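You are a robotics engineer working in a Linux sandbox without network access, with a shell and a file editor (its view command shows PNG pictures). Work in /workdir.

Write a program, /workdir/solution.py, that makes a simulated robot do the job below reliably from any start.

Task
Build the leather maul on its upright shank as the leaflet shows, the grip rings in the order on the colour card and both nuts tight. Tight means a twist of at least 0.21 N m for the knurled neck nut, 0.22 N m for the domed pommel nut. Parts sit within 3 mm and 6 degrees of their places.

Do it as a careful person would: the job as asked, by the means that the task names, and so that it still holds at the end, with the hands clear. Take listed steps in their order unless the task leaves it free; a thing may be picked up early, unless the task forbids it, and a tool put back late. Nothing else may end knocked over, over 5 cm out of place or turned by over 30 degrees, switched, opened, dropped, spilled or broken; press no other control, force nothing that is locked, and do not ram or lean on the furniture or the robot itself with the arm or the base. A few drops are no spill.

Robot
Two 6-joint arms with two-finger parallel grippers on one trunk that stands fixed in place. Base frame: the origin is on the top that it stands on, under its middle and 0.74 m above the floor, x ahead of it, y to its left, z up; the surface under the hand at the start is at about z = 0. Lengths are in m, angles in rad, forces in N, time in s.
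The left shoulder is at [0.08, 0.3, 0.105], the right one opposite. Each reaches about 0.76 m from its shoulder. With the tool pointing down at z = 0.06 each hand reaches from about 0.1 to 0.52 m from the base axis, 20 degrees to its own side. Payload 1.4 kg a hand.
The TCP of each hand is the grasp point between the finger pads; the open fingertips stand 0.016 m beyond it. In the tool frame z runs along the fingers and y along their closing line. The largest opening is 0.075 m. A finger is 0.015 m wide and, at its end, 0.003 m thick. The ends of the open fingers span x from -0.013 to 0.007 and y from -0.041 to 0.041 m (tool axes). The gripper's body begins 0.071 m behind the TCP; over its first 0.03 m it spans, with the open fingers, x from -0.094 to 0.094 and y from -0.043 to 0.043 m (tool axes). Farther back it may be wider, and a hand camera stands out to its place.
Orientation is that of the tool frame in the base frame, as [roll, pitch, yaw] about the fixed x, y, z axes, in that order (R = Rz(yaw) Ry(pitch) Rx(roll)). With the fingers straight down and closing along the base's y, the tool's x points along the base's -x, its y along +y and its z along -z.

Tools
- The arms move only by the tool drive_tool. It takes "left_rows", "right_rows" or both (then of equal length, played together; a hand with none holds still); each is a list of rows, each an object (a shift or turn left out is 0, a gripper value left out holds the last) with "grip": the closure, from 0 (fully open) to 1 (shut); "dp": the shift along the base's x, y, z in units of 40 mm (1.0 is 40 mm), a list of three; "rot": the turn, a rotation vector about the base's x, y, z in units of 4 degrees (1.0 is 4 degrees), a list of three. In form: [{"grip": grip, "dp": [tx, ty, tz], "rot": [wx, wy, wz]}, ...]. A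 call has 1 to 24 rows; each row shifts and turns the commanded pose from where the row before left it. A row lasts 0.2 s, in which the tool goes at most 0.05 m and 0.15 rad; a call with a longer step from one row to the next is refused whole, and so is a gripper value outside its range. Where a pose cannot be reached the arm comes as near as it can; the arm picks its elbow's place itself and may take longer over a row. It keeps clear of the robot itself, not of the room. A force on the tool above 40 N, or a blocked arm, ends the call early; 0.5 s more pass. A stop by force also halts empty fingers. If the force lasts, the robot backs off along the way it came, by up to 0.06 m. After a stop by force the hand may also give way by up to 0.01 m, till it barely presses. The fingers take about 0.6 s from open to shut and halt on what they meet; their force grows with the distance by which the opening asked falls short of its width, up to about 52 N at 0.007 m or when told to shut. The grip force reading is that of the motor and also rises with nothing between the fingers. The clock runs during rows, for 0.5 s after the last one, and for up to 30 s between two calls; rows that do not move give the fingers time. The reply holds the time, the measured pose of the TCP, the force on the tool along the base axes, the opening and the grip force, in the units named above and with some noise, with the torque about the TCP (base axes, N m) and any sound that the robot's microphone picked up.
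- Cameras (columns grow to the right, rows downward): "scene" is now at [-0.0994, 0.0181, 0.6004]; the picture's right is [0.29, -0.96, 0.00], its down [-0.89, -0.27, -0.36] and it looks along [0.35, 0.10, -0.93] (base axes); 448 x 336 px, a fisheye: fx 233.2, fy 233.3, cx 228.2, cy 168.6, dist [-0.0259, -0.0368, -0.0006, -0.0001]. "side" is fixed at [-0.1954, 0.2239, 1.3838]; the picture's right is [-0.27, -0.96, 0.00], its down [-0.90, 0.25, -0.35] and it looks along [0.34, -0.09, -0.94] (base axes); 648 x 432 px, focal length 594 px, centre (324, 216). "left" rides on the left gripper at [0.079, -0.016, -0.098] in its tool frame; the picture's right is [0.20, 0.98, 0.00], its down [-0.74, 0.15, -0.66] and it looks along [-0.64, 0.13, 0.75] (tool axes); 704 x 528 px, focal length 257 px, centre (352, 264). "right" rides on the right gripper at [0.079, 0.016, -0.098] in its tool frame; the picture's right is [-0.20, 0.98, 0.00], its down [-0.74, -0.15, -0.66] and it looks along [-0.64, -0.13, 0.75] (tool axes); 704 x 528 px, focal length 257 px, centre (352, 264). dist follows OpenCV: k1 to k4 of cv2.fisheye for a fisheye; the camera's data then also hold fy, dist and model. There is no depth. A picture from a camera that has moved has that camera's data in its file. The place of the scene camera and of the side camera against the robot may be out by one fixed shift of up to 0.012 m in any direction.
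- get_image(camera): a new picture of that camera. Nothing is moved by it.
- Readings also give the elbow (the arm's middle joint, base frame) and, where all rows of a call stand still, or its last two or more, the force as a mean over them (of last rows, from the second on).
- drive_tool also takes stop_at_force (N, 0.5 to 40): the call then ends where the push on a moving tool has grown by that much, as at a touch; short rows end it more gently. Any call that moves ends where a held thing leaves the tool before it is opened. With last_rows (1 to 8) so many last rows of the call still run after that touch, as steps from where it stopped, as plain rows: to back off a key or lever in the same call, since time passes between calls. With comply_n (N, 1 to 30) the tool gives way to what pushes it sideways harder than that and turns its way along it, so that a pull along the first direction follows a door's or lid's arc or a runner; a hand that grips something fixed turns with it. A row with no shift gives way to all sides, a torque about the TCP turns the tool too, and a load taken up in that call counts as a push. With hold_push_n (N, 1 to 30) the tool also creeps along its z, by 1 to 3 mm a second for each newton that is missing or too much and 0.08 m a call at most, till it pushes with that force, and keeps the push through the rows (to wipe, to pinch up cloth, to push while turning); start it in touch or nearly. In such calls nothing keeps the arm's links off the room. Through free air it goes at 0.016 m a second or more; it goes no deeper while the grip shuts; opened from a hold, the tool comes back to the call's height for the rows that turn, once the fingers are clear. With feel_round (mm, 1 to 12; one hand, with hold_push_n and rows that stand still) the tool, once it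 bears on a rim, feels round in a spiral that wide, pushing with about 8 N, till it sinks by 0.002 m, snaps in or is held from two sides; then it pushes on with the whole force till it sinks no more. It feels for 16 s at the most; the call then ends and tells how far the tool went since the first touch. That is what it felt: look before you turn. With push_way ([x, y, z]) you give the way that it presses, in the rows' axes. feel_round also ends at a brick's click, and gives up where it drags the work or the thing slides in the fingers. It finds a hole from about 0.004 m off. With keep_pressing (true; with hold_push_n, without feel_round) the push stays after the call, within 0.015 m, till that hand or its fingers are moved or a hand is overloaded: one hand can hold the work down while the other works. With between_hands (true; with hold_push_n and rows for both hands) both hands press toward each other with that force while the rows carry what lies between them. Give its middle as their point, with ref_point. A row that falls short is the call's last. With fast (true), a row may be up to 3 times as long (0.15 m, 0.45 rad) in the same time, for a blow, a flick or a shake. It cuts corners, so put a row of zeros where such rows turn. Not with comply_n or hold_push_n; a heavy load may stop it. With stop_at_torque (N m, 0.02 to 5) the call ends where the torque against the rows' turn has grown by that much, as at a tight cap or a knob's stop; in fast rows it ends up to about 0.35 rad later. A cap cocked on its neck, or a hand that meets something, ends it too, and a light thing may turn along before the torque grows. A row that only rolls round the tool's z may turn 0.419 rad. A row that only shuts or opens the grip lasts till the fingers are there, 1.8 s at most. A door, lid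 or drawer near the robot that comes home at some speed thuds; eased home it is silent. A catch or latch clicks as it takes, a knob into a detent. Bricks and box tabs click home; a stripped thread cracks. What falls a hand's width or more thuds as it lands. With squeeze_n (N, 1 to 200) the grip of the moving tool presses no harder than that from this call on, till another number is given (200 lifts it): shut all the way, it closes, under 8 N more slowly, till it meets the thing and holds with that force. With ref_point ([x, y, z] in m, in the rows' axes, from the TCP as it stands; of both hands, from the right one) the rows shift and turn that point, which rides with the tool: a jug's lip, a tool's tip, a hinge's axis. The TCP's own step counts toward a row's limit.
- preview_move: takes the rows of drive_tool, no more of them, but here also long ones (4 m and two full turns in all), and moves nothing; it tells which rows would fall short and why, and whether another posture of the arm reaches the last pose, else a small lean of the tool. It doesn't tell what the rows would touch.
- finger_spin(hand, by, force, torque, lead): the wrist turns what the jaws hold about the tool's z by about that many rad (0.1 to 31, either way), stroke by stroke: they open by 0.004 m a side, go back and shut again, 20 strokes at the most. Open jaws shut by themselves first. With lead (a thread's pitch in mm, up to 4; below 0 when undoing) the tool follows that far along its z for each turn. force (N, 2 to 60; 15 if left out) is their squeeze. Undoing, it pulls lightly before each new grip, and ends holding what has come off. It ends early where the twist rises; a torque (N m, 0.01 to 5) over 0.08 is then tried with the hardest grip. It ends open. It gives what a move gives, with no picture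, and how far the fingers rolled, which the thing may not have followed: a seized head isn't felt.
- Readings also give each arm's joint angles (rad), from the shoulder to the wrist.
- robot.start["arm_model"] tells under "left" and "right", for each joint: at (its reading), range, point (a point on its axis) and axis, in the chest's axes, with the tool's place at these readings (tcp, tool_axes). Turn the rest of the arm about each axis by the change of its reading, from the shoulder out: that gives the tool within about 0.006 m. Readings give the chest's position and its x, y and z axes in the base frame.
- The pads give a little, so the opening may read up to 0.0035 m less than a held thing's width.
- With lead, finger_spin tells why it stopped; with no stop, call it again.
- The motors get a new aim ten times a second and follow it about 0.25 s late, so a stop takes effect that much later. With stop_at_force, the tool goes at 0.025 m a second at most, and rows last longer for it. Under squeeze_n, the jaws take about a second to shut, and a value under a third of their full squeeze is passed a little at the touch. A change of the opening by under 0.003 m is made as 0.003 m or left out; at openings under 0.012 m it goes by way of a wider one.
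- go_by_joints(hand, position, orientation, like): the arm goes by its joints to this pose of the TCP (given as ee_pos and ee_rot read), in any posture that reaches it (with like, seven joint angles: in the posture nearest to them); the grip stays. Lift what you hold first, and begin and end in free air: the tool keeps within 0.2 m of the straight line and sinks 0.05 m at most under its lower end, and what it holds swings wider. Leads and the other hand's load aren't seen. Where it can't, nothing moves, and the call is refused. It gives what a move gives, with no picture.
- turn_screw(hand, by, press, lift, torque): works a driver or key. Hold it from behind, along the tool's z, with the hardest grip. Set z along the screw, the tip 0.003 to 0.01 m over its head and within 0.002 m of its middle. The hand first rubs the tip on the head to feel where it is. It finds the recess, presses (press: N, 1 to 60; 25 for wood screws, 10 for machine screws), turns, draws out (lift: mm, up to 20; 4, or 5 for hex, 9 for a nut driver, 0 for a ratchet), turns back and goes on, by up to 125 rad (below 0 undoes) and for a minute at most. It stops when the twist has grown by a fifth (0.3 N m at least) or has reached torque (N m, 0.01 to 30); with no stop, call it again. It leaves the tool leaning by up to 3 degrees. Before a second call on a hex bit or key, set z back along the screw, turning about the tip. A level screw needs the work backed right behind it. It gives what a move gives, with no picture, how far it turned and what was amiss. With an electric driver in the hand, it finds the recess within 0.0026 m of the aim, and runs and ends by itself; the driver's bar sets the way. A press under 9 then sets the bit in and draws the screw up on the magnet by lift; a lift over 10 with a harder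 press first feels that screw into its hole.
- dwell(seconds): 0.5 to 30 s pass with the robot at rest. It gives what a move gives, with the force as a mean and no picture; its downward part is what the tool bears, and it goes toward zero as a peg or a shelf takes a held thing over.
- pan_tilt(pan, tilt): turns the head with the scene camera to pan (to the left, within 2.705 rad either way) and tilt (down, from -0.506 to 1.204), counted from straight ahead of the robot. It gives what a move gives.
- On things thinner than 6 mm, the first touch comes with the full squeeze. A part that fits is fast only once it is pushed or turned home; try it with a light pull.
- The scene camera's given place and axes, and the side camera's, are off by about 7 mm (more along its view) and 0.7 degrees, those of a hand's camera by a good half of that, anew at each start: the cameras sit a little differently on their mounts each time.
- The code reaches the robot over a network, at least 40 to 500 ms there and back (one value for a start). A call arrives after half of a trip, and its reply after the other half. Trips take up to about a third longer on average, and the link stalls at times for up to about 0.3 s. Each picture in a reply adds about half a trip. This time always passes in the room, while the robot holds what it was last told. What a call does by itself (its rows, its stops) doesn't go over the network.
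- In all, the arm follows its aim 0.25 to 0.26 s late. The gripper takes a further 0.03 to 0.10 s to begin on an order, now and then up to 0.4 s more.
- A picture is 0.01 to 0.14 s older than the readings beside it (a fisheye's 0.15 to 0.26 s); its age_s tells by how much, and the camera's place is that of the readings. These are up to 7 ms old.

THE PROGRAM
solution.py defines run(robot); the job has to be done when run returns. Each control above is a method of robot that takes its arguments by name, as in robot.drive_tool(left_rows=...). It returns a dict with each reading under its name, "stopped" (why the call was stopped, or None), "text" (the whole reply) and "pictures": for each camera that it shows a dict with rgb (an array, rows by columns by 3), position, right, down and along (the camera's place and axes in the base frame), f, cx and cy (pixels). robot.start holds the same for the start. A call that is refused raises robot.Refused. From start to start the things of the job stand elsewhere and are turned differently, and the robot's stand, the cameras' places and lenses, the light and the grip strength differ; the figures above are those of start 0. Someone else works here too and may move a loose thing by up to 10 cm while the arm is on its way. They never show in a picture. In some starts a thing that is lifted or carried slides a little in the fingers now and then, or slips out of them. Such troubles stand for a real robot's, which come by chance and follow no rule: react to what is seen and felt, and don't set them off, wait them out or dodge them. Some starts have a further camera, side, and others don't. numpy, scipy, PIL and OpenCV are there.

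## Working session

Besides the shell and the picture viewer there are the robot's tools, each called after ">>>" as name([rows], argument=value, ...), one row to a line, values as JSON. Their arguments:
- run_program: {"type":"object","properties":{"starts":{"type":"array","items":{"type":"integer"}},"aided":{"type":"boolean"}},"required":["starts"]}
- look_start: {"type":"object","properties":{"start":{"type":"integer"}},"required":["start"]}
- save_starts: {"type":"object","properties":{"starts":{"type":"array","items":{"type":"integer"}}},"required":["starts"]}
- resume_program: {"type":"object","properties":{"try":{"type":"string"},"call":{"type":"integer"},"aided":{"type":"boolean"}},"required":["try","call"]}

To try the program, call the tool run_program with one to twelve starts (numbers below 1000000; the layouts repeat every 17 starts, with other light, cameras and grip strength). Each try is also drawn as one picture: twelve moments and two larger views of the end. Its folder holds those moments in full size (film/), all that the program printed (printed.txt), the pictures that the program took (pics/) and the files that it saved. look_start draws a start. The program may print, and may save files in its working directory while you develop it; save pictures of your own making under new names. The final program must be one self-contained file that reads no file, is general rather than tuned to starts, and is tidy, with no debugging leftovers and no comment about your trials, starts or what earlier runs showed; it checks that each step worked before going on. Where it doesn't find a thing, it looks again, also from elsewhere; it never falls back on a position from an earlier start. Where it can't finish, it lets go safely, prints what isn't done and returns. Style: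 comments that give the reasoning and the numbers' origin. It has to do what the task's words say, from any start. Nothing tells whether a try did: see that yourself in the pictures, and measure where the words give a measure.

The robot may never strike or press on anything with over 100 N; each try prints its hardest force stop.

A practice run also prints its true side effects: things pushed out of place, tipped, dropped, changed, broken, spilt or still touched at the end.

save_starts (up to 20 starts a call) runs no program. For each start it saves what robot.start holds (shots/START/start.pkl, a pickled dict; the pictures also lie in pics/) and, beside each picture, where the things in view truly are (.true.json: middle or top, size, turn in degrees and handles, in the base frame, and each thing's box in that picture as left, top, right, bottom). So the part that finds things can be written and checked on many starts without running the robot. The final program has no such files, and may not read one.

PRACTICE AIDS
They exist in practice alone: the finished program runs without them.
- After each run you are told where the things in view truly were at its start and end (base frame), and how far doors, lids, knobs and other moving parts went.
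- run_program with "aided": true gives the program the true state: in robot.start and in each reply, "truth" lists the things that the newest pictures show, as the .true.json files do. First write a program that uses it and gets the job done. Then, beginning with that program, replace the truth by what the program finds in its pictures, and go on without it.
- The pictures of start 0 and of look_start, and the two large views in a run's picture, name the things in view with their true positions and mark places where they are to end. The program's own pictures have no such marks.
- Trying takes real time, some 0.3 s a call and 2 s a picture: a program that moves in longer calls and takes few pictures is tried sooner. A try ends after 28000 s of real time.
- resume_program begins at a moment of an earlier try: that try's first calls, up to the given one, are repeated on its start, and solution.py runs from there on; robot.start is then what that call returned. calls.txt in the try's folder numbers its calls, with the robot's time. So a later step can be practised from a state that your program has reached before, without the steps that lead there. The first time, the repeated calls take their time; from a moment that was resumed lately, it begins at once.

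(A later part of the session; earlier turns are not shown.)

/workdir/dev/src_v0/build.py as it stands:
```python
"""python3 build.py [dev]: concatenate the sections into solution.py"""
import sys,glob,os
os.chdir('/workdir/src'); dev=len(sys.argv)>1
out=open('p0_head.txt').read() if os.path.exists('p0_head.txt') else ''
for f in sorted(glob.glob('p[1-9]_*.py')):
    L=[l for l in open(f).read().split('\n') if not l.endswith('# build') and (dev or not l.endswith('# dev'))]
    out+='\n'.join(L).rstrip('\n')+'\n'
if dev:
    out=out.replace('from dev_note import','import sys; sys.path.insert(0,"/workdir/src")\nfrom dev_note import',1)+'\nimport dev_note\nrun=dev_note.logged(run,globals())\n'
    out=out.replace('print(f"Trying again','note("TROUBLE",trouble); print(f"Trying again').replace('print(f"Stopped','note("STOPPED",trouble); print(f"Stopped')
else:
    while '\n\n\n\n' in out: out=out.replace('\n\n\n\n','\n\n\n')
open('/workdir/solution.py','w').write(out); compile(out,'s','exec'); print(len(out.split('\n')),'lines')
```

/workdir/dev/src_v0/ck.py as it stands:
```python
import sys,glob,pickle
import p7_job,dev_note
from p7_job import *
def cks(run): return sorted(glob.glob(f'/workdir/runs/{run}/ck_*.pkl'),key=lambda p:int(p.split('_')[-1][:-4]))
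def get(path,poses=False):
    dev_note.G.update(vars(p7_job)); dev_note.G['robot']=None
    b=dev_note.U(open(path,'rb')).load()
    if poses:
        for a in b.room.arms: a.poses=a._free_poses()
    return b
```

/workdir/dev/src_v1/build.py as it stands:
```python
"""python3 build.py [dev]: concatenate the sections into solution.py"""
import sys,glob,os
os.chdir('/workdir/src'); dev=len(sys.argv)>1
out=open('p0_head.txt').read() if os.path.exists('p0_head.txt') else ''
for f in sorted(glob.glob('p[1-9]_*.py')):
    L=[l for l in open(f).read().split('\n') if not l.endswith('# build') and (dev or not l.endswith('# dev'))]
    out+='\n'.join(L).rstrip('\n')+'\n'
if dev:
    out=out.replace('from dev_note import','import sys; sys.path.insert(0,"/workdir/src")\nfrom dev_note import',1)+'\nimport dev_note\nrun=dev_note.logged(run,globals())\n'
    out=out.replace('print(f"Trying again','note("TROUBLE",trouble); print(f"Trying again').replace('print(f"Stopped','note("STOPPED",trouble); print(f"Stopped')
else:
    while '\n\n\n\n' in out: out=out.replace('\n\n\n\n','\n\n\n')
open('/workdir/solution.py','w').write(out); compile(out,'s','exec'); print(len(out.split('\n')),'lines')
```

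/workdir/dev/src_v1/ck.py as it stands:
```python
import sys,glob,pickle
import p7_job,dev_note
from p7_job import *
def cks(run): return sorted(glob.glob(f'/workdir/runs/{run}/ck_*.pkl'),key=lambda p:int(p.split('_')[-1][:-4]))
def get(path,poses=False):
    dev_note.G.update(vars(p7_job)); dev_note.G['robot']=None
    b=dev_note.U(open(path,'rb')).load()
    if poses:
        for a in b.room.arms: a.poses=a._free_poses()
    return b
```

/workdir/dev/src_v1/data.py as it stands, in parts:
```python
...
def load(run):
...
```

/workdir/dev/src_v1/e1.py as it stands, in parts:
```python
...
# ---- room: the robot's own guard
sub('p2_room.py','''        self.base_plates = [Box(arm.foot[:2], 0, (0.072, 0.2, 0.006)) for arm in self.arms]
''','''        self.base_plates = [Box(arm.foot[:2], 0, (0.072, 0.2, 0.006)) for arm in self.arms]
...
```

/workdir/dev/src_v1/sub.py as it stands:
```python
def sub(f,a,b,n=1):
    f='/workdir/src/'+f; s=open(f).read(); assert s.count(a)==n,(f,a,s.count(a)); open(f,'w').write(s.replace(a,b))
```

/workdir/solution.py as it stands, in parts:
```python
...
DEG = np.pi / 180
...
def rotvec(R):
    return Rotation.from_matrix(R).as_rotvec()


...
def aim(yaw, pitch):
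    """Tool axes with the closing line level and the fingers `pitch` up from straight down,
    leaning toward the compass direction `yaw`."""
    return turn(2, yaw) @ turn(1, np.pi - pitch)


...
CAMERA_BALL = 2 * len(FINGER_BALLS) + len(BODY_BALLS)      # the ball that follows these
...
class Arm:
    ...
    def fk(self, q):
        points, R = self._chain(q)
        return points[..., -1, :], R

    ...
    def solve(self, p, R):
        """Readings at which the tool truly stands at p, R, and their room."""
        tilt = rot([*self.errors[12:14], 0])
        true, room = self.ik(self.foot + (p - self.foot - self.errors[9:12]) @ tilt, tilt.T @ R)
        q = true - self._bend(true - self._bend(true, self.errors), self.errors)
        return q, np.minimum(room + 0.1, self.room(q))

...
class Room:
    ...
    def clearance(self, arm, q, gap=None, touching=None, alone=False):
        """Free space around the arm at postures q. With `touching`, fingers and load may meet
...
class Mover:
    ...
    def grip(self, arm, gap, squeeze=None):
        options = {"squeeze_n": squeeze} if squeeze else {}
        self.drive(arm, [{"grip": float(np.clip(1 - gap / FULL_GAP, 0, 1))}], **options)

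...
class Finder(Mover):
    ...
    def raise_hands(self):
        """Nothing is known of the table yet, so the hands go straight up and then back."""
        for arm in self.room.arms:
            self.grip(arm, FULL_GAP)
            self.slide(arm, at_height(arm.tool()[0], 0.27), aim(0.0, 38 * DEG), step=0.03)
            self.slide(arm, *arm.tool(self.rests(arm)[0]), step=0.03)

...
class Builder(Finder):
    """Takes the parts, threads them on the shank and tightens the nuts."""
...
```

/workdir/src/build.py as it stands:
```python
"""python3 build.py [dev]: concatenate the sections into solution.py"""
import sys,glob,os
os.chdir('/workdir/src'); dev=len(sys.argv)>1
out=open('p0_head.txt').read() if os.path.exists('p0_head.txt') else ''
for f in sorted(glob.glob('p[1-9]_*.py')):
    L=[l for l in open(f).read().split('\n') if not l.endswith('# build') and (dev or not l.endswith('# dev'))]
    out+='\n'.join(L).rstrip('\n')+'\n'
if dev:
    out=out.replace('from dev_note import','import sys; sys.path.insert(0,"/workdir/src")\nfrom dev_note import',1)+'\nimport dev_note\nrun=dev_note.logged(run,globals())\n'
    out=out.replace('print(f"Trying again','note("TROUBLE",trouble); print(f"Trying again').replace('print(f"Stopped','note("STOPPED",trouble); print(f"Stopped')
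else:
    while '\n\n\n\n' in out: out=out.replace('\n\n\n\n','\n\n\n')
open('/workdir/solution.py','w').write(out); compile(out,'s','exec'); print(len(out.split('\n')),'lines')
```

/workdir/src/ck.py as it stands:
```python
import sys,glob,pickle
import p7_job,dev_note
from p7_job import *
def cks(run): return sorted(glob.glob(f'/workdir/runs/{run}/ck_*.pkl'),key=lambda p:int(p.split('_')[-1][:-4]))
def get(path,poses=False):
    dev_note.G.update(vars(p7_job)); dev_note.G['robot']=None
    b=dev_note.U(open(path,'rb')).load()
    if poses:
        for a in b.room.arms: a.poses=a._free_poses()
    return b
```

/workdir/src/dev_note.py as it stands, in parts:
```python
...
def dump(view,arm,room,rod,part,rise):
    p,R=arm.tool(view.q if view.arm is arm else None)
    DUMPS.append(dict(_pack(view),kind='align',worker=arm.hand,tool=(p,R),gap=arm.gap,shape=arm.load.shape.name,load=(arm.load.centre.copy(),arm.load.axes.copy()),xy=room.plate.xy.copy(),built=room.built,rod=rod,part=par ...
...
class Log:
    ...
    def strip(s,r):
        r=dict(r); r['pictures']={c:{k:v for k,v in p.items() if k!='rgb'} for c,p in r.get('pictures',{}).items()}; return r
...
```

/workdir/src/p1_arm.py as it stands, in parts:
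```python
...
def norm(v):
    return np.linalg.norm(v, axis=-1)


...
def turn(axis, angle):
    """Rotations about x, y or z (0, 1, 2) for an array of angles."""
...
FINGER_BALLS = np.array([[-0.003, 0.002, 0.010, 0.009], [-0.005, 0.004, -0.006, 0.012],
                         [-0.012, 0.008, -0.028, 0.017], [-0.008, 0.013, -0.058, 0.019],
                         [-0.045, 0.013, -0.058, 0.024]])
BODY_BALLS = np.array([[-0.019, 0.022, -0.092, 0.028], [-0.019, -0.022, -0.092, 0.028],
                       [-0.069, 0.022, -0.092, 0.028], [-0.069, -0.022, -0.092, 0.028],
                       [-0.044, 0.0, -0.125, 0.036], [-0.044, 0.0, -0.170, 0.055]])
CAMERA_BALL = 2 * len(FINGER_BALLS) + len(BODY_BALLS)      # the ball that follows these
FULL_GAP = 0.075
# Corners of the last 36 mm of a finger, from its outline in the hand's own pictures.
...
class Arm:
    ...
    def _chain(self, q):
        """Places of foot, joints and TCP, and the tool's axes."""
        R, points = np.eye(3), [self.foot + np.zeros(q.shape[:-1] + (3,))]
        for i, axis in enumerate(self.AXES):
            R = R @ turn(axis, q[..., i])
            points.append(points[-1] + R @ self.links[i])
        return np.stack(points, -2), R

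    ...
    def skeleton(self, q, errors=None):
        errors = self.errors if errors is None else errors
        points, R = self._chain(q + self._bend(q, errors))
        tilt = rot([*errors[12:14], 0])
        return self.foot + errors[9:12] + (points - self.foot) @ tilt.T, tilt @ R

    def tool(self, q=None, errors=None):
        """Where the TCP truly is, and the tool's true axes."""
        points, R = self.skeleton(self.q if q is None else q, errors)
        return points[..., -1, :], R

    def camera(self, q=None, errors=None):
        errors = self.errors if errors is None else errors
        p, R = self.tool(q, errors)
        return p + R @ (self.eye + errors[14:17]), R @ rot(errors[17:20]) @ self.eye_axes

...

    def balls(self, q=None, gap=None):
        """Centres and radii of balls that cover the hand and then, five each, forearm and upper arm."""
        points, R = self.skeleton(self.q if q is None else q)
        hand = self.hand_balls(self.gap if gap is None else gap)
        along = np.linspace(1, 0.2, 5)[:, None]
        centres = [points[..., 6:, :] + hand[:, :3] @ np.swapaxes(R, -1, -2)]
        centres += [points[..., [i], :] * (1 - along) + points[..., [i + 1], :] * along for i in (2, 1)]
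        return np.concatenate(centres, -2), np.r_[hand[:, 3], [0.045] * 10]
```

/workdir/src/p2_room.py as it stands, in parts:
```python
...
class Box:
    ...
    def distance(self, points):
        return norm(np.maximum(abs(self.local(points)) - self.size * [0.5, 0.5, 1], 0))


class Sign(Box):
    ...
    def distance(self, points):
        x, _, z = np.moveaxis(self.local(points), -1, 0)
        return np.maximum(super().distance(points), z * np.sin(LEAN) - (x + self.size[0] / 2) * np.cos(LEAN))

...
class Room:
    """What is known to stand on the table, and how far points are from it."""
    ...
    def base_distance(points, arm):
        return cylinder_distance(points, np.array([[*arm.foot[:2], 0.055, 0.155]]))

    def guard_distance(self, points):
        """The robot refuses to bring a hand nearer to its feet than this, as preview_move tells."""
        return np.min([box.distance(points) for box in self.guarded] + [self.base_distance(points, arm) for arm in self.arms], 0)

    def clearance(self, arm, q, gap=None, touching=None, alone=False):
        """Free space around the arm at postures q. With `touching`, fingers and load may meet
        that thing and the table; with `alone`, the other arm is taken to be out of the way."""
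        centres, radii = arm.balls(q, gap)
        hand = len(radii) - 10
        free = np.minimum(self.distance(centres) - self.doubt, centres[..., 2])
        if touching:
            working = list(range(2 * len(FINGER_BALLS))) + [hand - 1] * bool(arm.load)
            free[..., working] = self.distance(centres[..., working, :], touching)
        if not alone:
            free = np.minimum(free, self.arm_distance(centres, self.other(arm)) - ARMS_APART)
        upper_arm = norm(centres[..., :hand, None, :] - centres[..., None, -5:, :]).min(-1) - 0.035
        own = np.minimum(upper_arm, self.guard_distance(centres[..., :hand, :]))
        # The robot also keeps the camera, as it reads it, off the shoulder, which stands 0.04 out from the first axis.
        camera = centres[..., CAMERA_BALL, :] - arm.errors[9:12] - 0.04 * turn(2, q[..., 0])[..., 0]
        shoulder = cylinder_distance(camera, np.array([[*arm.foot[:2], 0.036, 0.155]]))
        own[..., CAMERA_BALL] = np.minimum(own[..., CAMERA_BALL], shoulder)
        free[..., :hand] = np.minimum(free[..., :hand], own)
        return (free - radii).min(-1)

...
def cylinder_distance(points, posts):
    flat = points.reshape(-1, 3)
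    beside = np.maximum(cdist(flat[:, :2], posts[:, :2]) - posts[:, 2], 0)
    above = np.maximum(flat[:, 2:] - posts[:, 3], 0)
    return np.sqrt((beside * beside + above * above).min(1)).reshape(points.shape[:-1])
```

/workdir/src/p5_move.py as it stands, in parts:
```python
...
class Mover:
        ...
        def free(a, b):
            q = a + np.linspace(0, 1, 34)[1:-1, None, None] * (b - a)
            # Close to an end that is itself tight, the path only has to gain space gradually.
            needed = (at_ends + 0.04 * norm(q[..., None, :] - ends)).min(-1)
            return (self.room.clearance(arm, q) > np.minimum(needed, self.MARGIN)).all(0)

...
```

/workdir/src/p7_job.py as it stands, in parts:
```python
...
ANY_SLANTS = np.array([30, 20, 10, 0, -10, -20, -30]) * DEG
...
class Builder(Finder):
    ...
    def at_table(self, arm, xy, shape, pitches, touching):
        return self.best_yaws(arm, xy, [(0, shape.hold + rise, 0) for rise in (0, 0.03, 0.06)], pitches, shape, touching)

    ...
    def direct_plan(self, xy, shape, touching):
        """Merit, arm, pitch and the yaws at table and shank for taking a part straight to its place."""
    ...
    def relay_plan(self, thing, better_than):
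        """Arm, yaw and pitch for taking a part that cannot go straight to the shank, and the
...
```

```bash
cd /workdir/src; python3 build.py >/dev/null; cp ../solution.py ../dev/final_v1.py; cat >> ../solution.py <<'EOF'


def run(robot):
    import pickle, re
    b = Builder(robot); b.raise_hands(); out = []
    rng = np.random.default_rng(1)
    for arm in b.room.arms[::-1]:
        b.grip(arm, 0.048)
        arm.errors = arm.errors * 0
        n = 0
        while n < (900 if arm.hand == "right" else 300):
            r, bear, z = rng.uniform(0.06, 0.2), rng.uniform(-100, 100) * DEG, rng.uniform(0.015, 0.26) if rng.random() < .4 else rng.uniform(0.015, 0.09)
            yaw, pitch = bear + rng.uniform(-90, 90) * DEG, rng.uniform(-35, 55) * DEG
            q, room = arm.solve(arm.foot + [r * np.cos(bear), r * np.sin(bear), z], aim(yaw, pitch))
            if room < 0.03: continue
            b.room.doubt = 0
            c = b.room.clearance(arm, q, alone=True, touching=True)
            if not -0.02 < c < 0.03: continue
            n += 1
            s = 1 - (1 - np.arange(1, 25) / 24) ** 2
            qs = arm.q + s[:, None] * (q - arm.q)
            p, R = arm.fk(np.vstack([arm.q, qs]))
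            rows = [{"dp": (d / 0.04).tolist(), "rot": (a / (4 * DEG)).tolist()} for d, a in zip(np.diff(p, axis=0), rotvec(R[1:] @ np.swapaxes(R[:-1], 1, 2)))]
            try:
                t = robot.preview_move(**{arm.hand + "_rows": rows})["text"]
            except robot.Refused as e:
                t = "REFUSED " + str(e)
            out.append((arm.hand, qs, t))
    pickle.dump(out, open("probe.pkl", "wb"))
    print(len(out))
EOF
```

```text
(no output)
```

>>> run_program(starts=[0], aided=true)

```text
start 0: the program ran to its end; ended at 555 s after 1208 calls; force stops 0; side effects: none; picture: runs/026_start0/film.png
truly, at the start (base frame, m): maul head middle [0.38, 0.026, 0.03], turned 109.0 degrees; wide brass washer middle [0.238, 0.388, 0.004], turned 100.0 degrees; leather grip ring middle [0.274, -0.277, 0.005], turned 88.0 degrees; leather grip ring middle [0.303, 0.229, 0.005], turned -41.0 degrees; leather grip ring middle [0.251, -0.084, 0.005], turned 87.0 degrees; leather grip ring middle [0.48, 0.016, 0.005], turned 152.0 degrees; leather grip ring middle [0.252, 0.16, 0.005], turned 106.0 degrees; leather grip ring middle [0.024, -0.145, 0.005], turned 115.0 degrees; leather grip ring middle [0.133, 0.181, 0.005], turned 146.0 degrees; leather grip ring middle [0.248, -0.142, 0.005], turned -154.0 degrees; leather grip ring middle [0.375, 0.152, 0.005], turned -72.0 degrees; small brass washer middle [0.141, -0.277, 0.004], turned -141.0 degrees; knurled neck nut middle [0.275, -0.212, 0.007], turned -41.0 degrees; domed pommel nut middle [0.154, 0.087, 0.011], turned 161.0 degrees; colour card middle [0.473, 0.358, 0.068], turned -107.0 degrees; leaflet middle [0.521, -0.262, 0.133], turned -91.0 degrees
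truly, at the end (base frame, m): maul head middle [0.38, 0.026, 0.03], turned 109.0 degrees; wide brass washer middle [0.238, 0.388, 0.004], turned 100.0 degrees; leather grip ring middle [0.274, -0.277, 0.005], turned 88.0 degrees; leather grip ring middle [0.303, 0.229, 0.005], turned -41.0 degrees; leather grip ring middle [0.251, -0.084, 0.005], turned 87.0 degrees; leather grip ring middle [0.48, 0.016, 0.005], turned 152.0 degrees; leather grip ring middle [0.252, 0.16, 0.005], turned 106.0 degrees; leather grip ring middle [0.024, -0.145, 0.005], turned 115.0 degrees; leather grip ring middle [0.133, 0.181, 0.005], turned 146.0 degrees; leather grip ring middle [0.248, -0.142, 0.005], turned -154.0 degrees; leather grip ring middle [0.375, 0.152, 0.005], turned -72.0 degrees; small brass washer middle [0.141, -0.277, 0.004], turned -141.0 degrees; knurled neck nut middle [0.275, -0.212, 0.007], turned -41.0 degrees; domed pommel nut middle [0.154, 0.087, 0.011], turned 161.0 degrees; colour card middle [0.473, 0.358, 0.068], turned -107.0 degrees; leaflet middle [0.521, -0.262, 0.133], turned -91.0 degrees
1200
```

```bash
cd /workdir/src; cat > g4.py <<'EOF'
import pickle,re,collections
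from p7_job import *
np.set_printoptions(precision=3,suppress=True,linewidth=200)
P=pickle.load(open('/workdir/runs/026_start0/probe.pkl','rb'))
c=collections.Counter(re.sub(r'[-\d.]+','N',t)[:150] for _,_,t in P)
for k,v in c.most_common(8): print(v,k.replace('\n','|'))
print([t for _,_,t in P if 'meet' in t][3][:600])
EOF
python3 g4.py; ls ../shots | head -30 | tr '\n' ' '
```

```text
764 every row is in reach
38 right hand would fall short: row N, N, N, N (row N: the arm would meet the robot's body; short by N m and N rad; no clear posture reaches the last pos
36 right hand would fall short: row N, N, N, N, N, N (row N: the arm would meet the robot's body; short by N m and N rad; no clear posture reaches the la
34 right hand would fall short: row N, N, N (row N: the arm would meet the robot's body; short by N m and N rad; no clear posture reaches the last pose f
34 right hand would fall short: row N, N, N, N, N, N, N (row N: the arm would meet the robot's body; short by N m and N rad; no clear posture reaches the
29 right hand would fall short: row N, N, N, N, N, N, N, N (row N: the arm would meet the robot's body; short by N m and N rad; no clear posture reaches 
27 right hand would fall short: row N, N (row N: the arm would meet the robot's body; short by N m and N rad; no clear posture reaches the last pose from
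25 right hand would fall short: row N, N, N, N, N (row N: the arm would meet the robot's body; short by N m and N rad; no clear posture reaches the last 
right hand would fall short: row 10, 11, 12, 13, 14, 15, 16, 17, 18, 19, 20 (row 10: the arm would meet the robot's body; short by 0.013 m and 0.035 rad; no clear posture reaches the last pose from here; it does with the tool turned by [0.175, -0.14, 0.14] rad about the base axes)
0 1 10 11 12 13 14 15 16 2 3 4 5 6 7 8 9 
```

```bash
cd /workdir/src; export OMP_NUM_THREADS=1; cat > g5.py <<'EOF'
import pickle,re,collections
from p7_job import *
np.set_printoptions(precision=3,suppress=True,linewidth=200)
P=pickle.load(open('/workdir/runs/026_start0/probe.pkl','rb'))
st=pickle.load(open('/workdir/shots/0/start.pkl','rb')); room=Room(st); room.doubt=0
D={}
for arm in room.arms:
    arm.errors=arm.errors*0; arm.gap=.048
    OK=[];BAD=[]
    for h,qs,t in P:
        if h!=arm.hand: continue
        m=re.search(r'short: row ([\d, ]+)',t)
        if not m: OK+=list(qs[8:]); continue
        if 'meet the robot' not in t: continue
        rows=[int(x)-1 for x in m.group(1).split(',') if x.strip()]
        OK+=list(qs[8:rows[0]]); BAD+=[qs[rows[0]]]
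    D[arm.hand]=np.array(OK),np.array(BAD)
if __name__=='__main__':
  for arm in room.arms:
    OK,BAD=D[arm.hand]
    co,cb=(room.clearance(arm,q,alone=True,touching=True) for q in (OK,BAD))
    print(arm.hand,len(OK),len(BAD),'bad pct',np.percentile(cb,[5,25,50,75,90,97,100]),'ok pct',np.percentile(co,[0,1,5,25,50]))
    k=np.argsort(-cb)[:14]
    for q,c in zip(BAD[k],cb[k]):
        pts,R=arm._chain(q); e=arm.camera(q)[0]-arm.foot
        print(round(c,3),q,'tcp',(pts[-1]-arm.foot)@turn(2,q[0]),'cam',e@turn(2,q[0]),'wrist',(pts[5]-arm.foot)@turn(2,q[0]))
  print(arm.links, arm.limits.T, arm.eye)
EOF
python3 g5.py
```

```text
left 3764 117 bad pct [-0.018 -0.01  -0.006  0.     0.005  0.009  0.013] ok pct [-0.024 -0.018 -0.01   0.004  0.015]
0.013 [ 0.71  -0.655  2.506  1.15   0.129  0.964] tcp [0.121 0.014 0.06 ] cam [0.05  0.082 0.141] wrist [0.122 0.    0.231]
0.012 [ 0.281 -0.334  2.443  1.26   0.182 -0.463] tcp [ 0.083 -0.049  0.061] cam [ 0.046 -0.081  0.178] wrist [ 0.158 -0.     0.208]
0.011 [-0.285 -0.454  2.466  1.218  0.164 -0.679] tcp [ 0.097 -0.054  0.062] cam [ 0.055 -0.1    0.173] wrist [0.145 0.    0.218]
0.01 [ 1.021 -0.596  2.254  1.468  0.026 -0.497] tcp [ 0.086 -0.025  0.122] cam [ 0.023 -0.074  0.22 ] wrist [ 0.122 -0.     0.288]
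0.009 [ 0.062 -0.748  2.563  1.116 -0.246 -1.003] tcp [0.121 0.004 0.054] cam [ 0.077 -0.092  0.123] wrist [0.108 0.    0.225]
0.008 [ 0.096 -0.292  2.433  1.288  0.197 -0.453] tcp [ 0.079 -0.051  0.064] cam [ 0.048 -0.08   0.183] wrist [0.162 0.    0.205]
0.007 [ 0.922 -0.381  2.347  1.401  0.163 -0.349] tcp [ 0.078 -0.042  0.091] cam [ 0.035 -0.068  0.207] wrist [0.154 0.    0.239]
0.007 [ 0.639 -0.629  2.551  1.214  0.601  1.519] tcp [ 0.114 -0.058  0.055] cam [0.094 0.062 0.091] wrist [ 0.116 -0.     0.217]
0.007 [ 1.121 -0.644  2.475  1.286  0.444  1.523] tcp [ 0.118 -0.032  0.068] cam [0.096 0.081 0.123] wrist [0.116 0.    0.237]
0.006 [ 0.923 -0.187  2.418  1.314  0.238 -0.448] tcp [ 0.074 -0.058  0.065] cam [ 0.057 -0.082  0.188] wrist [ 0.172 -0.     0.193]
0.006 [-0.743 -0.348  2.45   1.149  0.131 -0.652] tcp [ 0.111 -0.048  0.051] cam [ 0.07  -0.095  0.161] wrist [ 0.163 -0.     0.207]
0.006 [-1.051 -0.257  2.373  1.401 -0.264  0.411] tcp [0.072 0.06  0.086] cam [0.035 0.051 0.206] wrist [0.166 0.    0.216]
0.005 [-0.16  -0.827  2.616  1.098 -0.52  -1.098] tcp [0.118 0.049 0.054] cam [ 0.086 -0.067  0.094] wrist [ 0.097 -0.     0.218]
0.005 [ 0.452 -0.078  2.391  1.242 -0.247  0.444] tcp [0.091 0.059 0.052] cam [0.06  0.054 0.174] wrist [ 0.191 -0.     0.179]
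right 11615 319 bad pct [-0.019 -0.009 -0.005  0.001  0.005  0.009  0.013] ok pct [-0.024 -0.018 -0.009  0.004  0.016]
0.013 [ 1.207 -0.634  2.592  1.116  0.468  1.44 ] tcp [ 0.124 -0.036  0.039] cam [0.126 0.079 0.091] wrist [ 0.118 -0.     0.207]
0.013 [ 0.094 -0.65   2.589  1.075  0.284  1.174] tcp [ 0.125 -0.008  0.038] cam [0.1   0.095 0.107] wrist [ 0.12 -0.    0.21]
0.012 [ 0.339 -0.674  2.578  1.15   0.55   1.404] tcp [ 0.12 -0.05  0.05] cam [0.119 0.069 0.092] wrist [ 0.113 -0.     0.214]
0.012 [-0.335 -0.515  2.505  1.158 -0.06   0.68 ] tcp [0.102 0.038 0.052] cam [0.053 0.093 0.153] wrist [0.138 0.    0.216]
0.011 [ 0.118 -0.479  2.459  1.233 -0.054  0.529] tcp [0.092 0.031 0.061] cam [0.04  0.079 0.166] wrist [ 0.142 -0.     0.223]
0.01 [-0.185 -0.455  2.387  1.341 -0.059  0.34 ] tcp [0.082 0.024 0.08 ] cam [0.027 0.06  0.188] wrist [0.145 0.    0.238]
0.01 [-0.193 -0.677  2.542  1.129  0.165  1.075] tcp [0.122 0.011 0.052] cam [0.087 0.102 0.132] wrist [0.117 0.    0.224]
0.01 [-0.361 -0.735  2.572  1.134 -0.522 -1.242] tcp [0.122 0.047 0.056] cam [ 0.073 -0.062  0.099] wrist [ 0.108 -0.     0.221]
0.01 [ 0.569 -0.373  2.4    1.329  0.216 -0.455] tcp [ 0.082 -0.055  0.078] cam [ 0.028 -0.053  0.192] wrist [0.154 0.    0.225]
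0.009 [-0.931 -0.417  2.316  1.431 -0.164  0.319] tcp [0.079 0.041 0.1  ] cam [0.03  0.064 0.215] wrist [0.15  0.    0.252]
0.009 [ 0.65  -0.04   2.322  1.268 -0.213  0.387] tcp [0.104 0.051 0.057] cam [0.085 0.074 0.179] wrist [ 0.205 -0.     0.186]
0.009 [ 0.158 -0.643  2.522  1.156  0.067  0.695] tcp [0.105 0.017 0.055] cam [0.046 0.086 0.143] wrist [0.121 0.    0.226]
0.008 [-0.277 -0.301  2.541  1.123 -0.183  0.592] tcp [0.084 0.054 0.033] cam [0.053 0.093 0.149] wrist [0.155 0.    0.18 ]
0.008 [ 0.851 -0.52   2.373  1.351 -0.07   0.434] tcp [0.086 0.03  0.088] cam [0.028 0.071 0.193] wrist [0.136 0.    0.25 ]
[[ 0.02   0.     0.105]
 [-0.     0.     0.264]
 [-0.06   0.     0.245]
 [-0.     0.     0.074]
 [ 0.     0.     0.   ]
 [ 0.044  0.     0.166]] [[-2.583 -1.536  0.035 -1.536 -1.536 -2.059]
 [ 3.019  2.059  3.054  1.536  1.536  2.059]] [ 0.078  0.016 -0.098]
```

```bash
cd /workdir/src; export OMP_NUM_THREADS=1; cat > g6.py <<'EOF'
from g5 import *
from scipy.optimize import minimize
arm=room.arms[1]
OK=np.vstack([D['right'][0][::3]]); BAD=D['right'][1]
Q=np.vstack([OK,BAD]); y=np.r_[np.ones(len(OK)),-np.ones(len(BAD))]
c,r=arm.balls(Q); k=len(r)-10
loc=np.einsum('nkj,nji->nki',c[:,:k]-arm.foot,turn(2,Q[:,0])); rad=r[:k]
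guard=np.min([b.distance(c[:,:k]) for b in room.guarded],0)-rad
cyl=room.base_distance(c[:,:k],arm)-rad
up=norm(c[:,:k,None]-c[:,None,-5:]).min(-1)-.035-rad
bad=y<0
for n,t in (('guard',guard),('cyl',cyl),('up',up)):
    print(n,'OK min per ball',t[~bad].min(0))
# which ball is nearest to the shoulder point in bad cases not explained by the guard
ne=bad&(guard.min(1)>0.002)
print(ne.sum(),bad.sum())
for x,z in ((.02,.105),(.04,.105),(.02,.13),(0.03,.09)):
    d=norm(loc-[x,0,z])-rad; print(x,z,'ok min',d[~bad].min(0),'bad',np.percentile(d[ne].min(1),[5,50,95]),collections.Counter(d[ne].argmin(1)).most_common(4))
def terms(v):
    x,z,R,w,Rc=v
    d=loc-[x,0,z]; d[...,1]=np.maximum(abs(d[...,1])-w,0)
    t=norm(d)-rad-R; t[:,CAMERA_BALL]+=R-Rc
    return np.minimum(t.min(1),np.minimum(np.minimum(guard,cyl),up).min(1)+.004)
def loss(v):
    m=terms(v); return np.logaddexp(0,-m[~bad]/.002).mean()*3+np.logaddexp(0,m[bad]/.002).mean()
for v0 in ([.02,.105,.05,.01,.05],[.04,.09,.04,.02,.04],[.03,.13,.04,.0,.04]):
    v=minimize(loss,v0,method='Nelder-Mead',options=dict(maxiter=900)).x; m=terms(v)
    print(v,round(loss(v),3),np.percentile(m[bad],[5,50,90,97,100]),np.percentile(m[~bad],[0,1,5,25]))
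EOF
python3 g6.py
```

```text
guard OK min per ball [-0.006 -0.011 -0.011 -0.006  0.006 -0.009 -0.012 -0.01  -0.007 -0.009  0.015 -0.002  0.035  0.028  0.033  0.038 -0.017]
cyl OK min per ball [ 0.002 -0.001 -0.007 -0.006  0.004 -0.001  0.003 -0.007 -0.015 -0.009 -0.    -0.017  0.022  0.019  0.002  0.003 -0.022]
up OK min per ball [ 0.045  0.035  0.024  0.018  0.035  0.045  0.036  0.03   0.022  0.02   0.039  0.02   0.045  0.043  0.037  0.027 -0.01 ]
216 319
0.02 0.105 ok min [0.04  0.037 0.039 0.045 0.051 0.045 0.044 0.039 0.043 0.05  0.055 0.039 0.07  0.084 0.064 0.055 0.034] bad [0.037 0.045 0.066] [(np.int64(16), 67), (np.int64(8), 45), (np.int64(3), 31), (np.int64(6), 26)]
0.04 0.105 ok min [0.025 0.02  0.025 0.025 0.036 0.031 0.027 0.022 0.026 0.032 0.036 0.032 0.056 0.066 0.056 0.038 0.023] bad [0.023 0.029 0.056] [(np.int64(16), 53), (np.int64(8), 36), (np.int64(3), 30), (np.int64(1), 28)]
0.02 0.13 ok min [0.05  0.038 0.03  0.034 0.045 0.05  0.045 0.039 0.033 0.036 0.042 0.027 0.062 0.069 0.045 0.04  0.021] bad [0.028 0.04  0.056] [(np.int64(16), 85), (np.int64(8), 60), (np.int64(3), 40), (np.int64(11), 9)]
0.03 0.09 ok min [0.031 0.032 0.033 0.035 0.045 0.036 0.031 0.035 0.036 0.046 0.048 0.046 0.071 0.079 0.07  0.054 0.032] bad [0.034 0.041 0.066] [(np.int64(16), 52), (np.int64(8), 28), (np.int64(1), 27), (np.int64(6), 26)]
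[ 0.03   0.104  0.042 -0.003  0.037] 1.294 [-0.011 -0.004  0.002  0.005  0.065] [-0.018 -0.01  -0.002  0.009]
[ 0.034  0.107  0.037 -0.002  0.033] 1.295 [-0.011 -0.004  0.002  0.005  0.065] [-0.018 -0.01  -0.002  0.009]
[0.036 0.105 0.035 0.001 0.031] 1.295 [-0.011 -0.004  0.001  0.005  0.065] [-0.018 -0.01  -0.002  0.009]
```

```bash
cd /workdir/src; export OMP_NUM_THREADS=1; cat > fix2.py <<'EOF'
from sub import sub
sub('p2_room.py','''    def guard_distance(self, points):
        """The robot refuses to bring a hand nearer to its feet than this, as preview_move tells."""
        return np.min([box.distance(points) for box in self.guarded] + [self.base_distance(points, arm) for arm in self.arms], 0)
''','''    def guard_distance(self, arm, q, gap):
        """For each ball of the hand, the distance to where the robot refuses to take it: near the
        feet, the shoulder and the upper arm. It goes by its readings; the sizes are from preview_move."""
        centres = arm.balls(q, gap, 0 * arm.errors)[0]
        hand, upper_arm = centres[..., :-10, :], centres[..., -5:, :]
        shoulder = arm.foot + turn(2, q[..., :1]) @ [0.033, 0, 0.105]
        return np.min([norm(hand - shoulder) - 0.042, norm(hand[..., None, :] - upper_arm[..., None, :, :]).min(-1) - 0.032,
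                       *(box.distance(hand) for box in self.guarded), *(self.base_distance(hand, each) for each in self.arms)], 0)
''')
sub('p2_room.py','''        upper_arm = norm(centres[..., :hand, None, :] - centres[..., None, -5:, :]).min(-1) - 0.035
        own = np.minimum(upper_arm, self.guard_distance(centres[..., :hand, :]))
        # The robot also keeps the camera, as it reads it, off the shoulder, which stands 0.04 out from the first axis.
        camera = centres[..., CAMERA_BALL, :] - arm.errors[9:12] - 0.04 * turn(2, q[..., 0])[..., 0]
        shoulder = cylinder_distance(camera, np.array([[*arm.foot[:2], 0.036, 0.155]]))
        own[..., CAMERA_BALL] = np.minimum(own[..., CAMERA_BALL], shoulder)
        free[..., :hand] = np.minimum(free[..., :hand], own)
''','''        free[..., :hand] = np.minimum(free[..., :hand], self.guard_distance(arm, q, gap))
''')
sub('p1_arm.py','''CAMERA_BALL = 2 * len(FINGER_BALLS) + len(BODY_BALLS)      # the ball that follows these
''','')
sub('p1_arm.py','''    def balls(self, q=None, gap=None):''','''    def balls(self, q=None, gap=None, errors=None):''')
sub('p1_arm.py','''        points, R = self.skeleton(self.q if q is None else q)
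        hand =''','''        points, R = self.skeleton(self.q if q is None else q, errors)
        hand =''')
EOF
python3 fix2.py; python3 g5.py | grep pct; cat t27.py; ls ../runs/025_start46/ck_* | tail -3
```

```text
left 3764 117 bad pct [-0.015 -0.011 -0.008 -0.005 -0.001  0.001  0.007] ok pct [-0.024 -0.015 -0.007  0.006  0.018]
right 11615 319 bad pct [-0.015 -0.011 -0.008 -0.005 -0.002  0.     0.009] ok pct [-0.023 -0.015 -0.007  0.004  0.017]
# offline planner test on all layouts, from the truth
import sys,glob,pickle,json,time
from p7_job import *
import dev_note; dev_note.QUIET[0]=True
SH={'maul head':HEAD,'wide brass washer':WIDE_WASHER,'leather grip ring':RING,'small brass washer':SMALL_WASHER,'knurled neck nut':NECK_NUT,'domed pommel nut':POMMEL}
sys.path.insert(0,'/workdir/dev'); import stats
class Rb: pass
for n in (map(int,sys.argv[1:]) if len(sys.argv)>1 else range(17)):
    r=Rb(); r.start=pickle.load(open(f'/workdir/shots/{n}/start.pkl','rb')); b=Builder(r); room=b.room; room.doubt=0; T=stats.truth(n); T=list(T.values()) if isinstance(T,dict) else T
    for t in T:
        xy=np.array(t['centre'][:2])
        if t['name'] in SH: room.add(Thing(xy,SH[t['name']],.001))
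        elif 'shank' in t['name']: room.plate=Box(xy,0,PLATE)
        elif 'card' in t['name']: room.card=Sign(xy,(t['yaw']+90)*DEG,CARD_SIZE)
        elif 'leaflet' in t['name']: room.leaflet=Sign(xy,(t['yaw']+90)*DEG,LEAFLET_SIZE)
    if not room.plate:
        v=View(r.start['pictures']['scene']); p,s=best_pose([v],plate_template(PLATE,.008),grid(np.arange(.2,.45,.008),np.arange(-.3,.31,.008),np.arange(-90,90,15)*DEG)); room.plate=Box(p[:2],p[2],PLATE)
    out=[]; t0=time.time()
    for t in sorted(room.things,key=lambda t:ORDER.index(t.shape)):
        room.built=SEATS[ORDER.index(t.shape)]
        m,arm,pitch,a,c=b.direct_plan(t.xy,t.shape,t); s=f'{t.shape.name[0]}{arm.hand[0].upper()}{m:.1f}'
        if m<.15:
            rp=b.relay_plan(t,max(2*m,.1)); s+=('>'+rp[0].hand[0].upper()+f'{b.at_table(rp[0],t.xy,t.shape,[rp[2]],t)[1][0]:.1f}') if rp else f'>NONE{t.xy}'
        else:
            sh=t.shape; R=aim(a,pitch); p=at_height(t.xy,sh.hold)-R@FINGERTIPS; arm.load=Load(sh,(at_height(t.xy,sh.middle)-p)@R,R.T,None); arm.gap=2*sh.radius; arm.q=arm.solve(p+.032*UP,R)[0]
            keep=room.things; room.things=[x for x in keep if x is not t]; c+=FIRST_TURN/2*(sh is POMMEL); goal=at_height(room.plate.xy,TIP+HOVER+sh.middle)-aim(c,pitch)@arm.load.centre
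            t1=time.time(); legs=b.low_way(arm,goal,c,pitch); s+=('/%d'%(100*norm(arm.tool(legs[1][-1])[0][:2]-goal[:2])) if legs else '/NO')+('!' if time.time()-t1>.5 else ''); room.things=keep; arm.load=None
        room.things=[x for x in room.things if x is not t]
        out.append(s)
    room.things=[]
    for i in(2,13):
        room.built=SEATS[i+1]; arm,p,y=b.swing_plan(ORDER[i],SEATS[i]+ORDER[i].middle+NUTS[ORDER[i]][2]); out.append(f'|{arm.hand[0]}{p/DEG:.0f}/{(y[0]-y[1])/DEG:.0f}')
    print(n,room.plate.xy,len(out)-2,' '.join(out),f'{time.time()-t0:.0f}s',flush=True)
../runs/025_start46/ck_543.pkl
../runs/025_start46/ck_85.pkl
../runs/025_start46/ck_91.pkl
```

```bash
cd /workdir/src; export OMP_NUM_THREADS=1; (python3 t27.py 0 1 2 3 4 5 6 7 8 > /tmp/a.txt 2>&1 & python3 t27.py 9 10 11 12 13 14 15 16 > /tmp/b.txt 2>&1; wait); cat /tmp/a.txt /tmp/b.txt | cut -c1-250
cat > t30.py <<'EOF'
from ck import *
import time
np.set_printoptions(precision=3,suppress=True,linewidth=200)
L=cks('025_start46'); print([p.split('_')[-1] for p in L][-16:])
b=get(L[-12],True); room=b.room; b.tried=[]
print(b.done,[(t.shape.name[0],t.xy) for t in room.things])
t=min(room.things,key=lambda t:norm(t.xy-[.14,-.32]))
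for arm in room.arms:
    print(arm.errors[:6]/DEG,arm.errors[9:12]); print(b.at_table(arm,t.xy,t.shape,ANY_SLANTS,t))
print(b.direct_plan(t.xy,t.shape,t)); print(b.relay_plan(t,.1))
EOF
python3 t30.py
```

```text
0 [0.28 0.07] 14 hR1.0/12 wL0.9/17 nL0.9/8 rR0.9/10 rL0.9/10 rL0.9/12 rL0.9/12 rL0.8/10 rL0.3/8 rR0.8/11 rL0.9/11 rL0.9/10 sL-0.0>R0.3 pR0.7/10 |l55/110 |l55/110 1s
1 [0.28 0.03] 14 hL0.9/12 wL0.9/13 nR0.9/10 rR0.9/11 rL0.9/10 rL0.9/13 rL0.9/9 rR0.9/8 rR0.9/11 rR0.9/10 rR0.9/10 rL0.9/10 sR0.9/10 pR0.8/9 |l55/110 |l55/110 1s
2 [0.34 0.  ] 14 hR0.9/12 wL0.9/10 nL0.9/8 rL0.9/10 rR0.4/10 rL0.9/10 rL0.9/10 rR0.9/10 rL0.9/8 rL0.9/10 rR-0.4>NONE[ 0.4  -0.04] rL0.9/10 sR0.9/10 pL0.7/11 |l55/110 |l55/110 1s
3 [0.35 0.01] 14 hL1.0/12 wL0.9/12 nL0.9/8 rL0.9/11 rL0.8/10 rL0.9/12 rR0.9/11 rL0.9/10 rL0.9/8 rL0.9/10 rR0.9/10 rR0.9/9 sL0.9/10 pR0.7/10 |l55/110 |l55/110 1s
4 [0.33 0.21] 14 hL0.9/11 wL0.8/10 nL0.8/8 rL0.8/12 rL0.8/8 rL0.8/12 rL0.8/12 rL0.8/12 rL0.8/8 rL0.8/11 rL0.8/11 rL0.8/8 sL0.8/12 pL0.5/8 |l55/110 |l55/100 1s
5 [0.34 0.01] 14 hR1.0/14 wR0.9/12 nL0.1>R0.8 rL0.9/12 rL0.9/10 rR0.9/10 rL0.9/10 rL0.9/10 rL0.9/9 rL0.9/10 rL0.9/10 rR0.9/10 sR0.9/10 pL0.7/8 |l55/110 |l55/110 1s
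6 [0.33 0.  ] 14 hR1.0/11 wL0.9/12 nR0.9/11 rR0.9/10 rL0.9/10 rL0.9/8 rL0.9/10 rL0.9/8 rR0.9/10 rR0.9/11 rL0.9/8 rL0.9/9 sR0.9/10 pL0.7/10 |l55/110 |l55/110 1s
7 [0.34 0.01] 14 hL1.0/12 wL0.9/8 nR0.8/10 rL0.9/12 rL0.9/9 rR0.9/10 rL0.9/10 rL0.9/9 rL0.9/9 rR0.8/10 rL0.9/7 rL0.9/10 sR0.9/10 pL0.7/9 |l55/110 |l55/110 1s
8 [ 0.33 -0.19] 14 hR1.0/12 wR0.8/8 nR0.8/10 rR0.6/10 rR0.8/8 rR0.8/8 rR0.8/8 rR0.8/11 rR0.8/8 rR0.8/8 rR0.8/10 rR0.8/14 sR0.8/8 pR0.5/9 |r55/110 |r55/105 1s
9 [0.34 0.02] 14 hL1.0/10 wR0.9/17 nR0.9/10 rR0.9/10 rL0.5/NO rR-0.2>L0.3 rL0.8/11 rL0.9/10 rR0.9/10 rL0.9/10 rL0.9/10 rR0.9/10 sL0.9/10 pL0.7/10 |l55/110 |l55/110 1s
10 [0.3  0.06] 14 hL1.0/13 wL0.9/11 nL0.9/12 rL0.9/8 rL0.8/7 rR0.9/10 rL0.9/10 rR0.9/10 rL0.9/10 rL0.9/10 rL0.9/10 rR0.7/10 sR0.9/10 pL0.7/10 |l55/110 |l55/110 1s
11 [0.34 0.01] 14 hR1.0/10 wL0.9/12 nL0.6/10 rR0.7/10 rL0.9/10 rL0.9/8 rL0.9/9 rL0.9/9 rR0.9/9 rL0.9/10 rR0.9/10 rL0.9/9 sR0.8/10 pL0.0>L0.3 |l55/110 |l55/110 1s
12 [0.34 0.01] 14 hL1.0/12 wL0.9/12 nR0.9/10 rL-0.9>R0.2 rL0.9/8 rL0.9/10 rR0.9/10 rL0.9/10 rL0.9/10 rR0.8/8 rR0.9/10 rL0.5/11 sL0.9/8 pL0.7/10 |l55/110 |l55/110 1s
13 [ 0.33 -0.19] 14 hR1.0/13 wR0.8/11 nR0.8/8 rR0.5/8 rR0.8/8 rR0.8/12 rR0.5/10 rR0.8/8 rR0.8/11 rR0.8/8 rR0.8/9 rR0.8/10 sR0.8/10 pR0.5/10 |r55/110 |r55/105 1s
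14 [0.33 0.21] 14 hL1.0/12 wL0.8/12 nL0.8/10 rL0.8/8 rL0.8/8 rL0.8/8 rL0.8/12 rL0.8/11 rL0.8/12 rL0.8/12 rL0.8/8 rL0.8/12 sL0.8/12 pL0.5/12 |l55/110 |l55/100 1s
15 [0.32 0.  ] 14 hR1.0/14 wL0.9/10 nR0.9/8 rL0.9/10 rL0.9/10 rR0.9/10 rL0.9/10 rL0.9/10 rL0.9/10 rL0.9/10 rR0.9/10 rL0.9/11 sR0.9/9 pR0.8/10 |l55/110 |l55/110 1s
16 [ 0.28 -0.14] 14 hR1.0/10 wL0.7/12 nR0.7/9 rR0.7/10 rL0.7/10 rR0.7/9 rL0.7/10 rL0.7/10 rR-0.5>R0.6 rL0.7/10 rL0.7/10 rL0.7/11 sL0.7/10 pR0.4/10 |r55/110 |r55/100 1s
['406.pkl', '434.pkl', '435.pkl', '467.pkl', '468.pkl', '473.pkl', '480.pkl', '487.pkl', '494.pkl', '501.pkl', '508.pkl', '515.pkl', '522.pkl', '529.pkl', '536.pkl', '543.pkl']
8 [('r', array([0.426, 0.07 ])), ('p', array([0.183, 0.067])), ('r', array([ 0.386, -0.208])), ('r', array([0.142, 0.193])), ('s', array([ 0.283, -0.129])), ('r', array([ 0.14 , -0.324]))]
[ 0.001  0.112  0.495 -0.784 -0.36   2.593] [ 0.002 -0.005 -0.002]
(array([-2.91 ,  0.022,  0.022,  0.022,  0.022,  0.022,  0.022]), array([-1.14, -1.14, -1.14, -1.14, -1.14, -1.14, -1.14]))
[-0.234  0.201 -0.526  0.823 -0.629 -2.647] [ 0.006 -0.001 -0.003]
(array([-1.759, -0.293, -0.538, -0.904, -1.026, -1.026, -0.904]), array([-2.236, -2.304, -1.606, -1.108, -0.712, -0.303,  0.092]))
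(np.float64(-0.8664539482800132), <p1_arm.Arm object at 0x7f9f5eb474d0>, np.float64(0.6981317007977318), np.float64(-2.909713690105789), np.float64(-0.8190504071611716))
(<p1_arm.Arm object at 0x7f9f72aa0a50>, np.float64(-0.9040801510012985), np.float64(-0.5235987755982988), (array([ 0.24, -0.04]), np.float64(2.308895234022994)))
```

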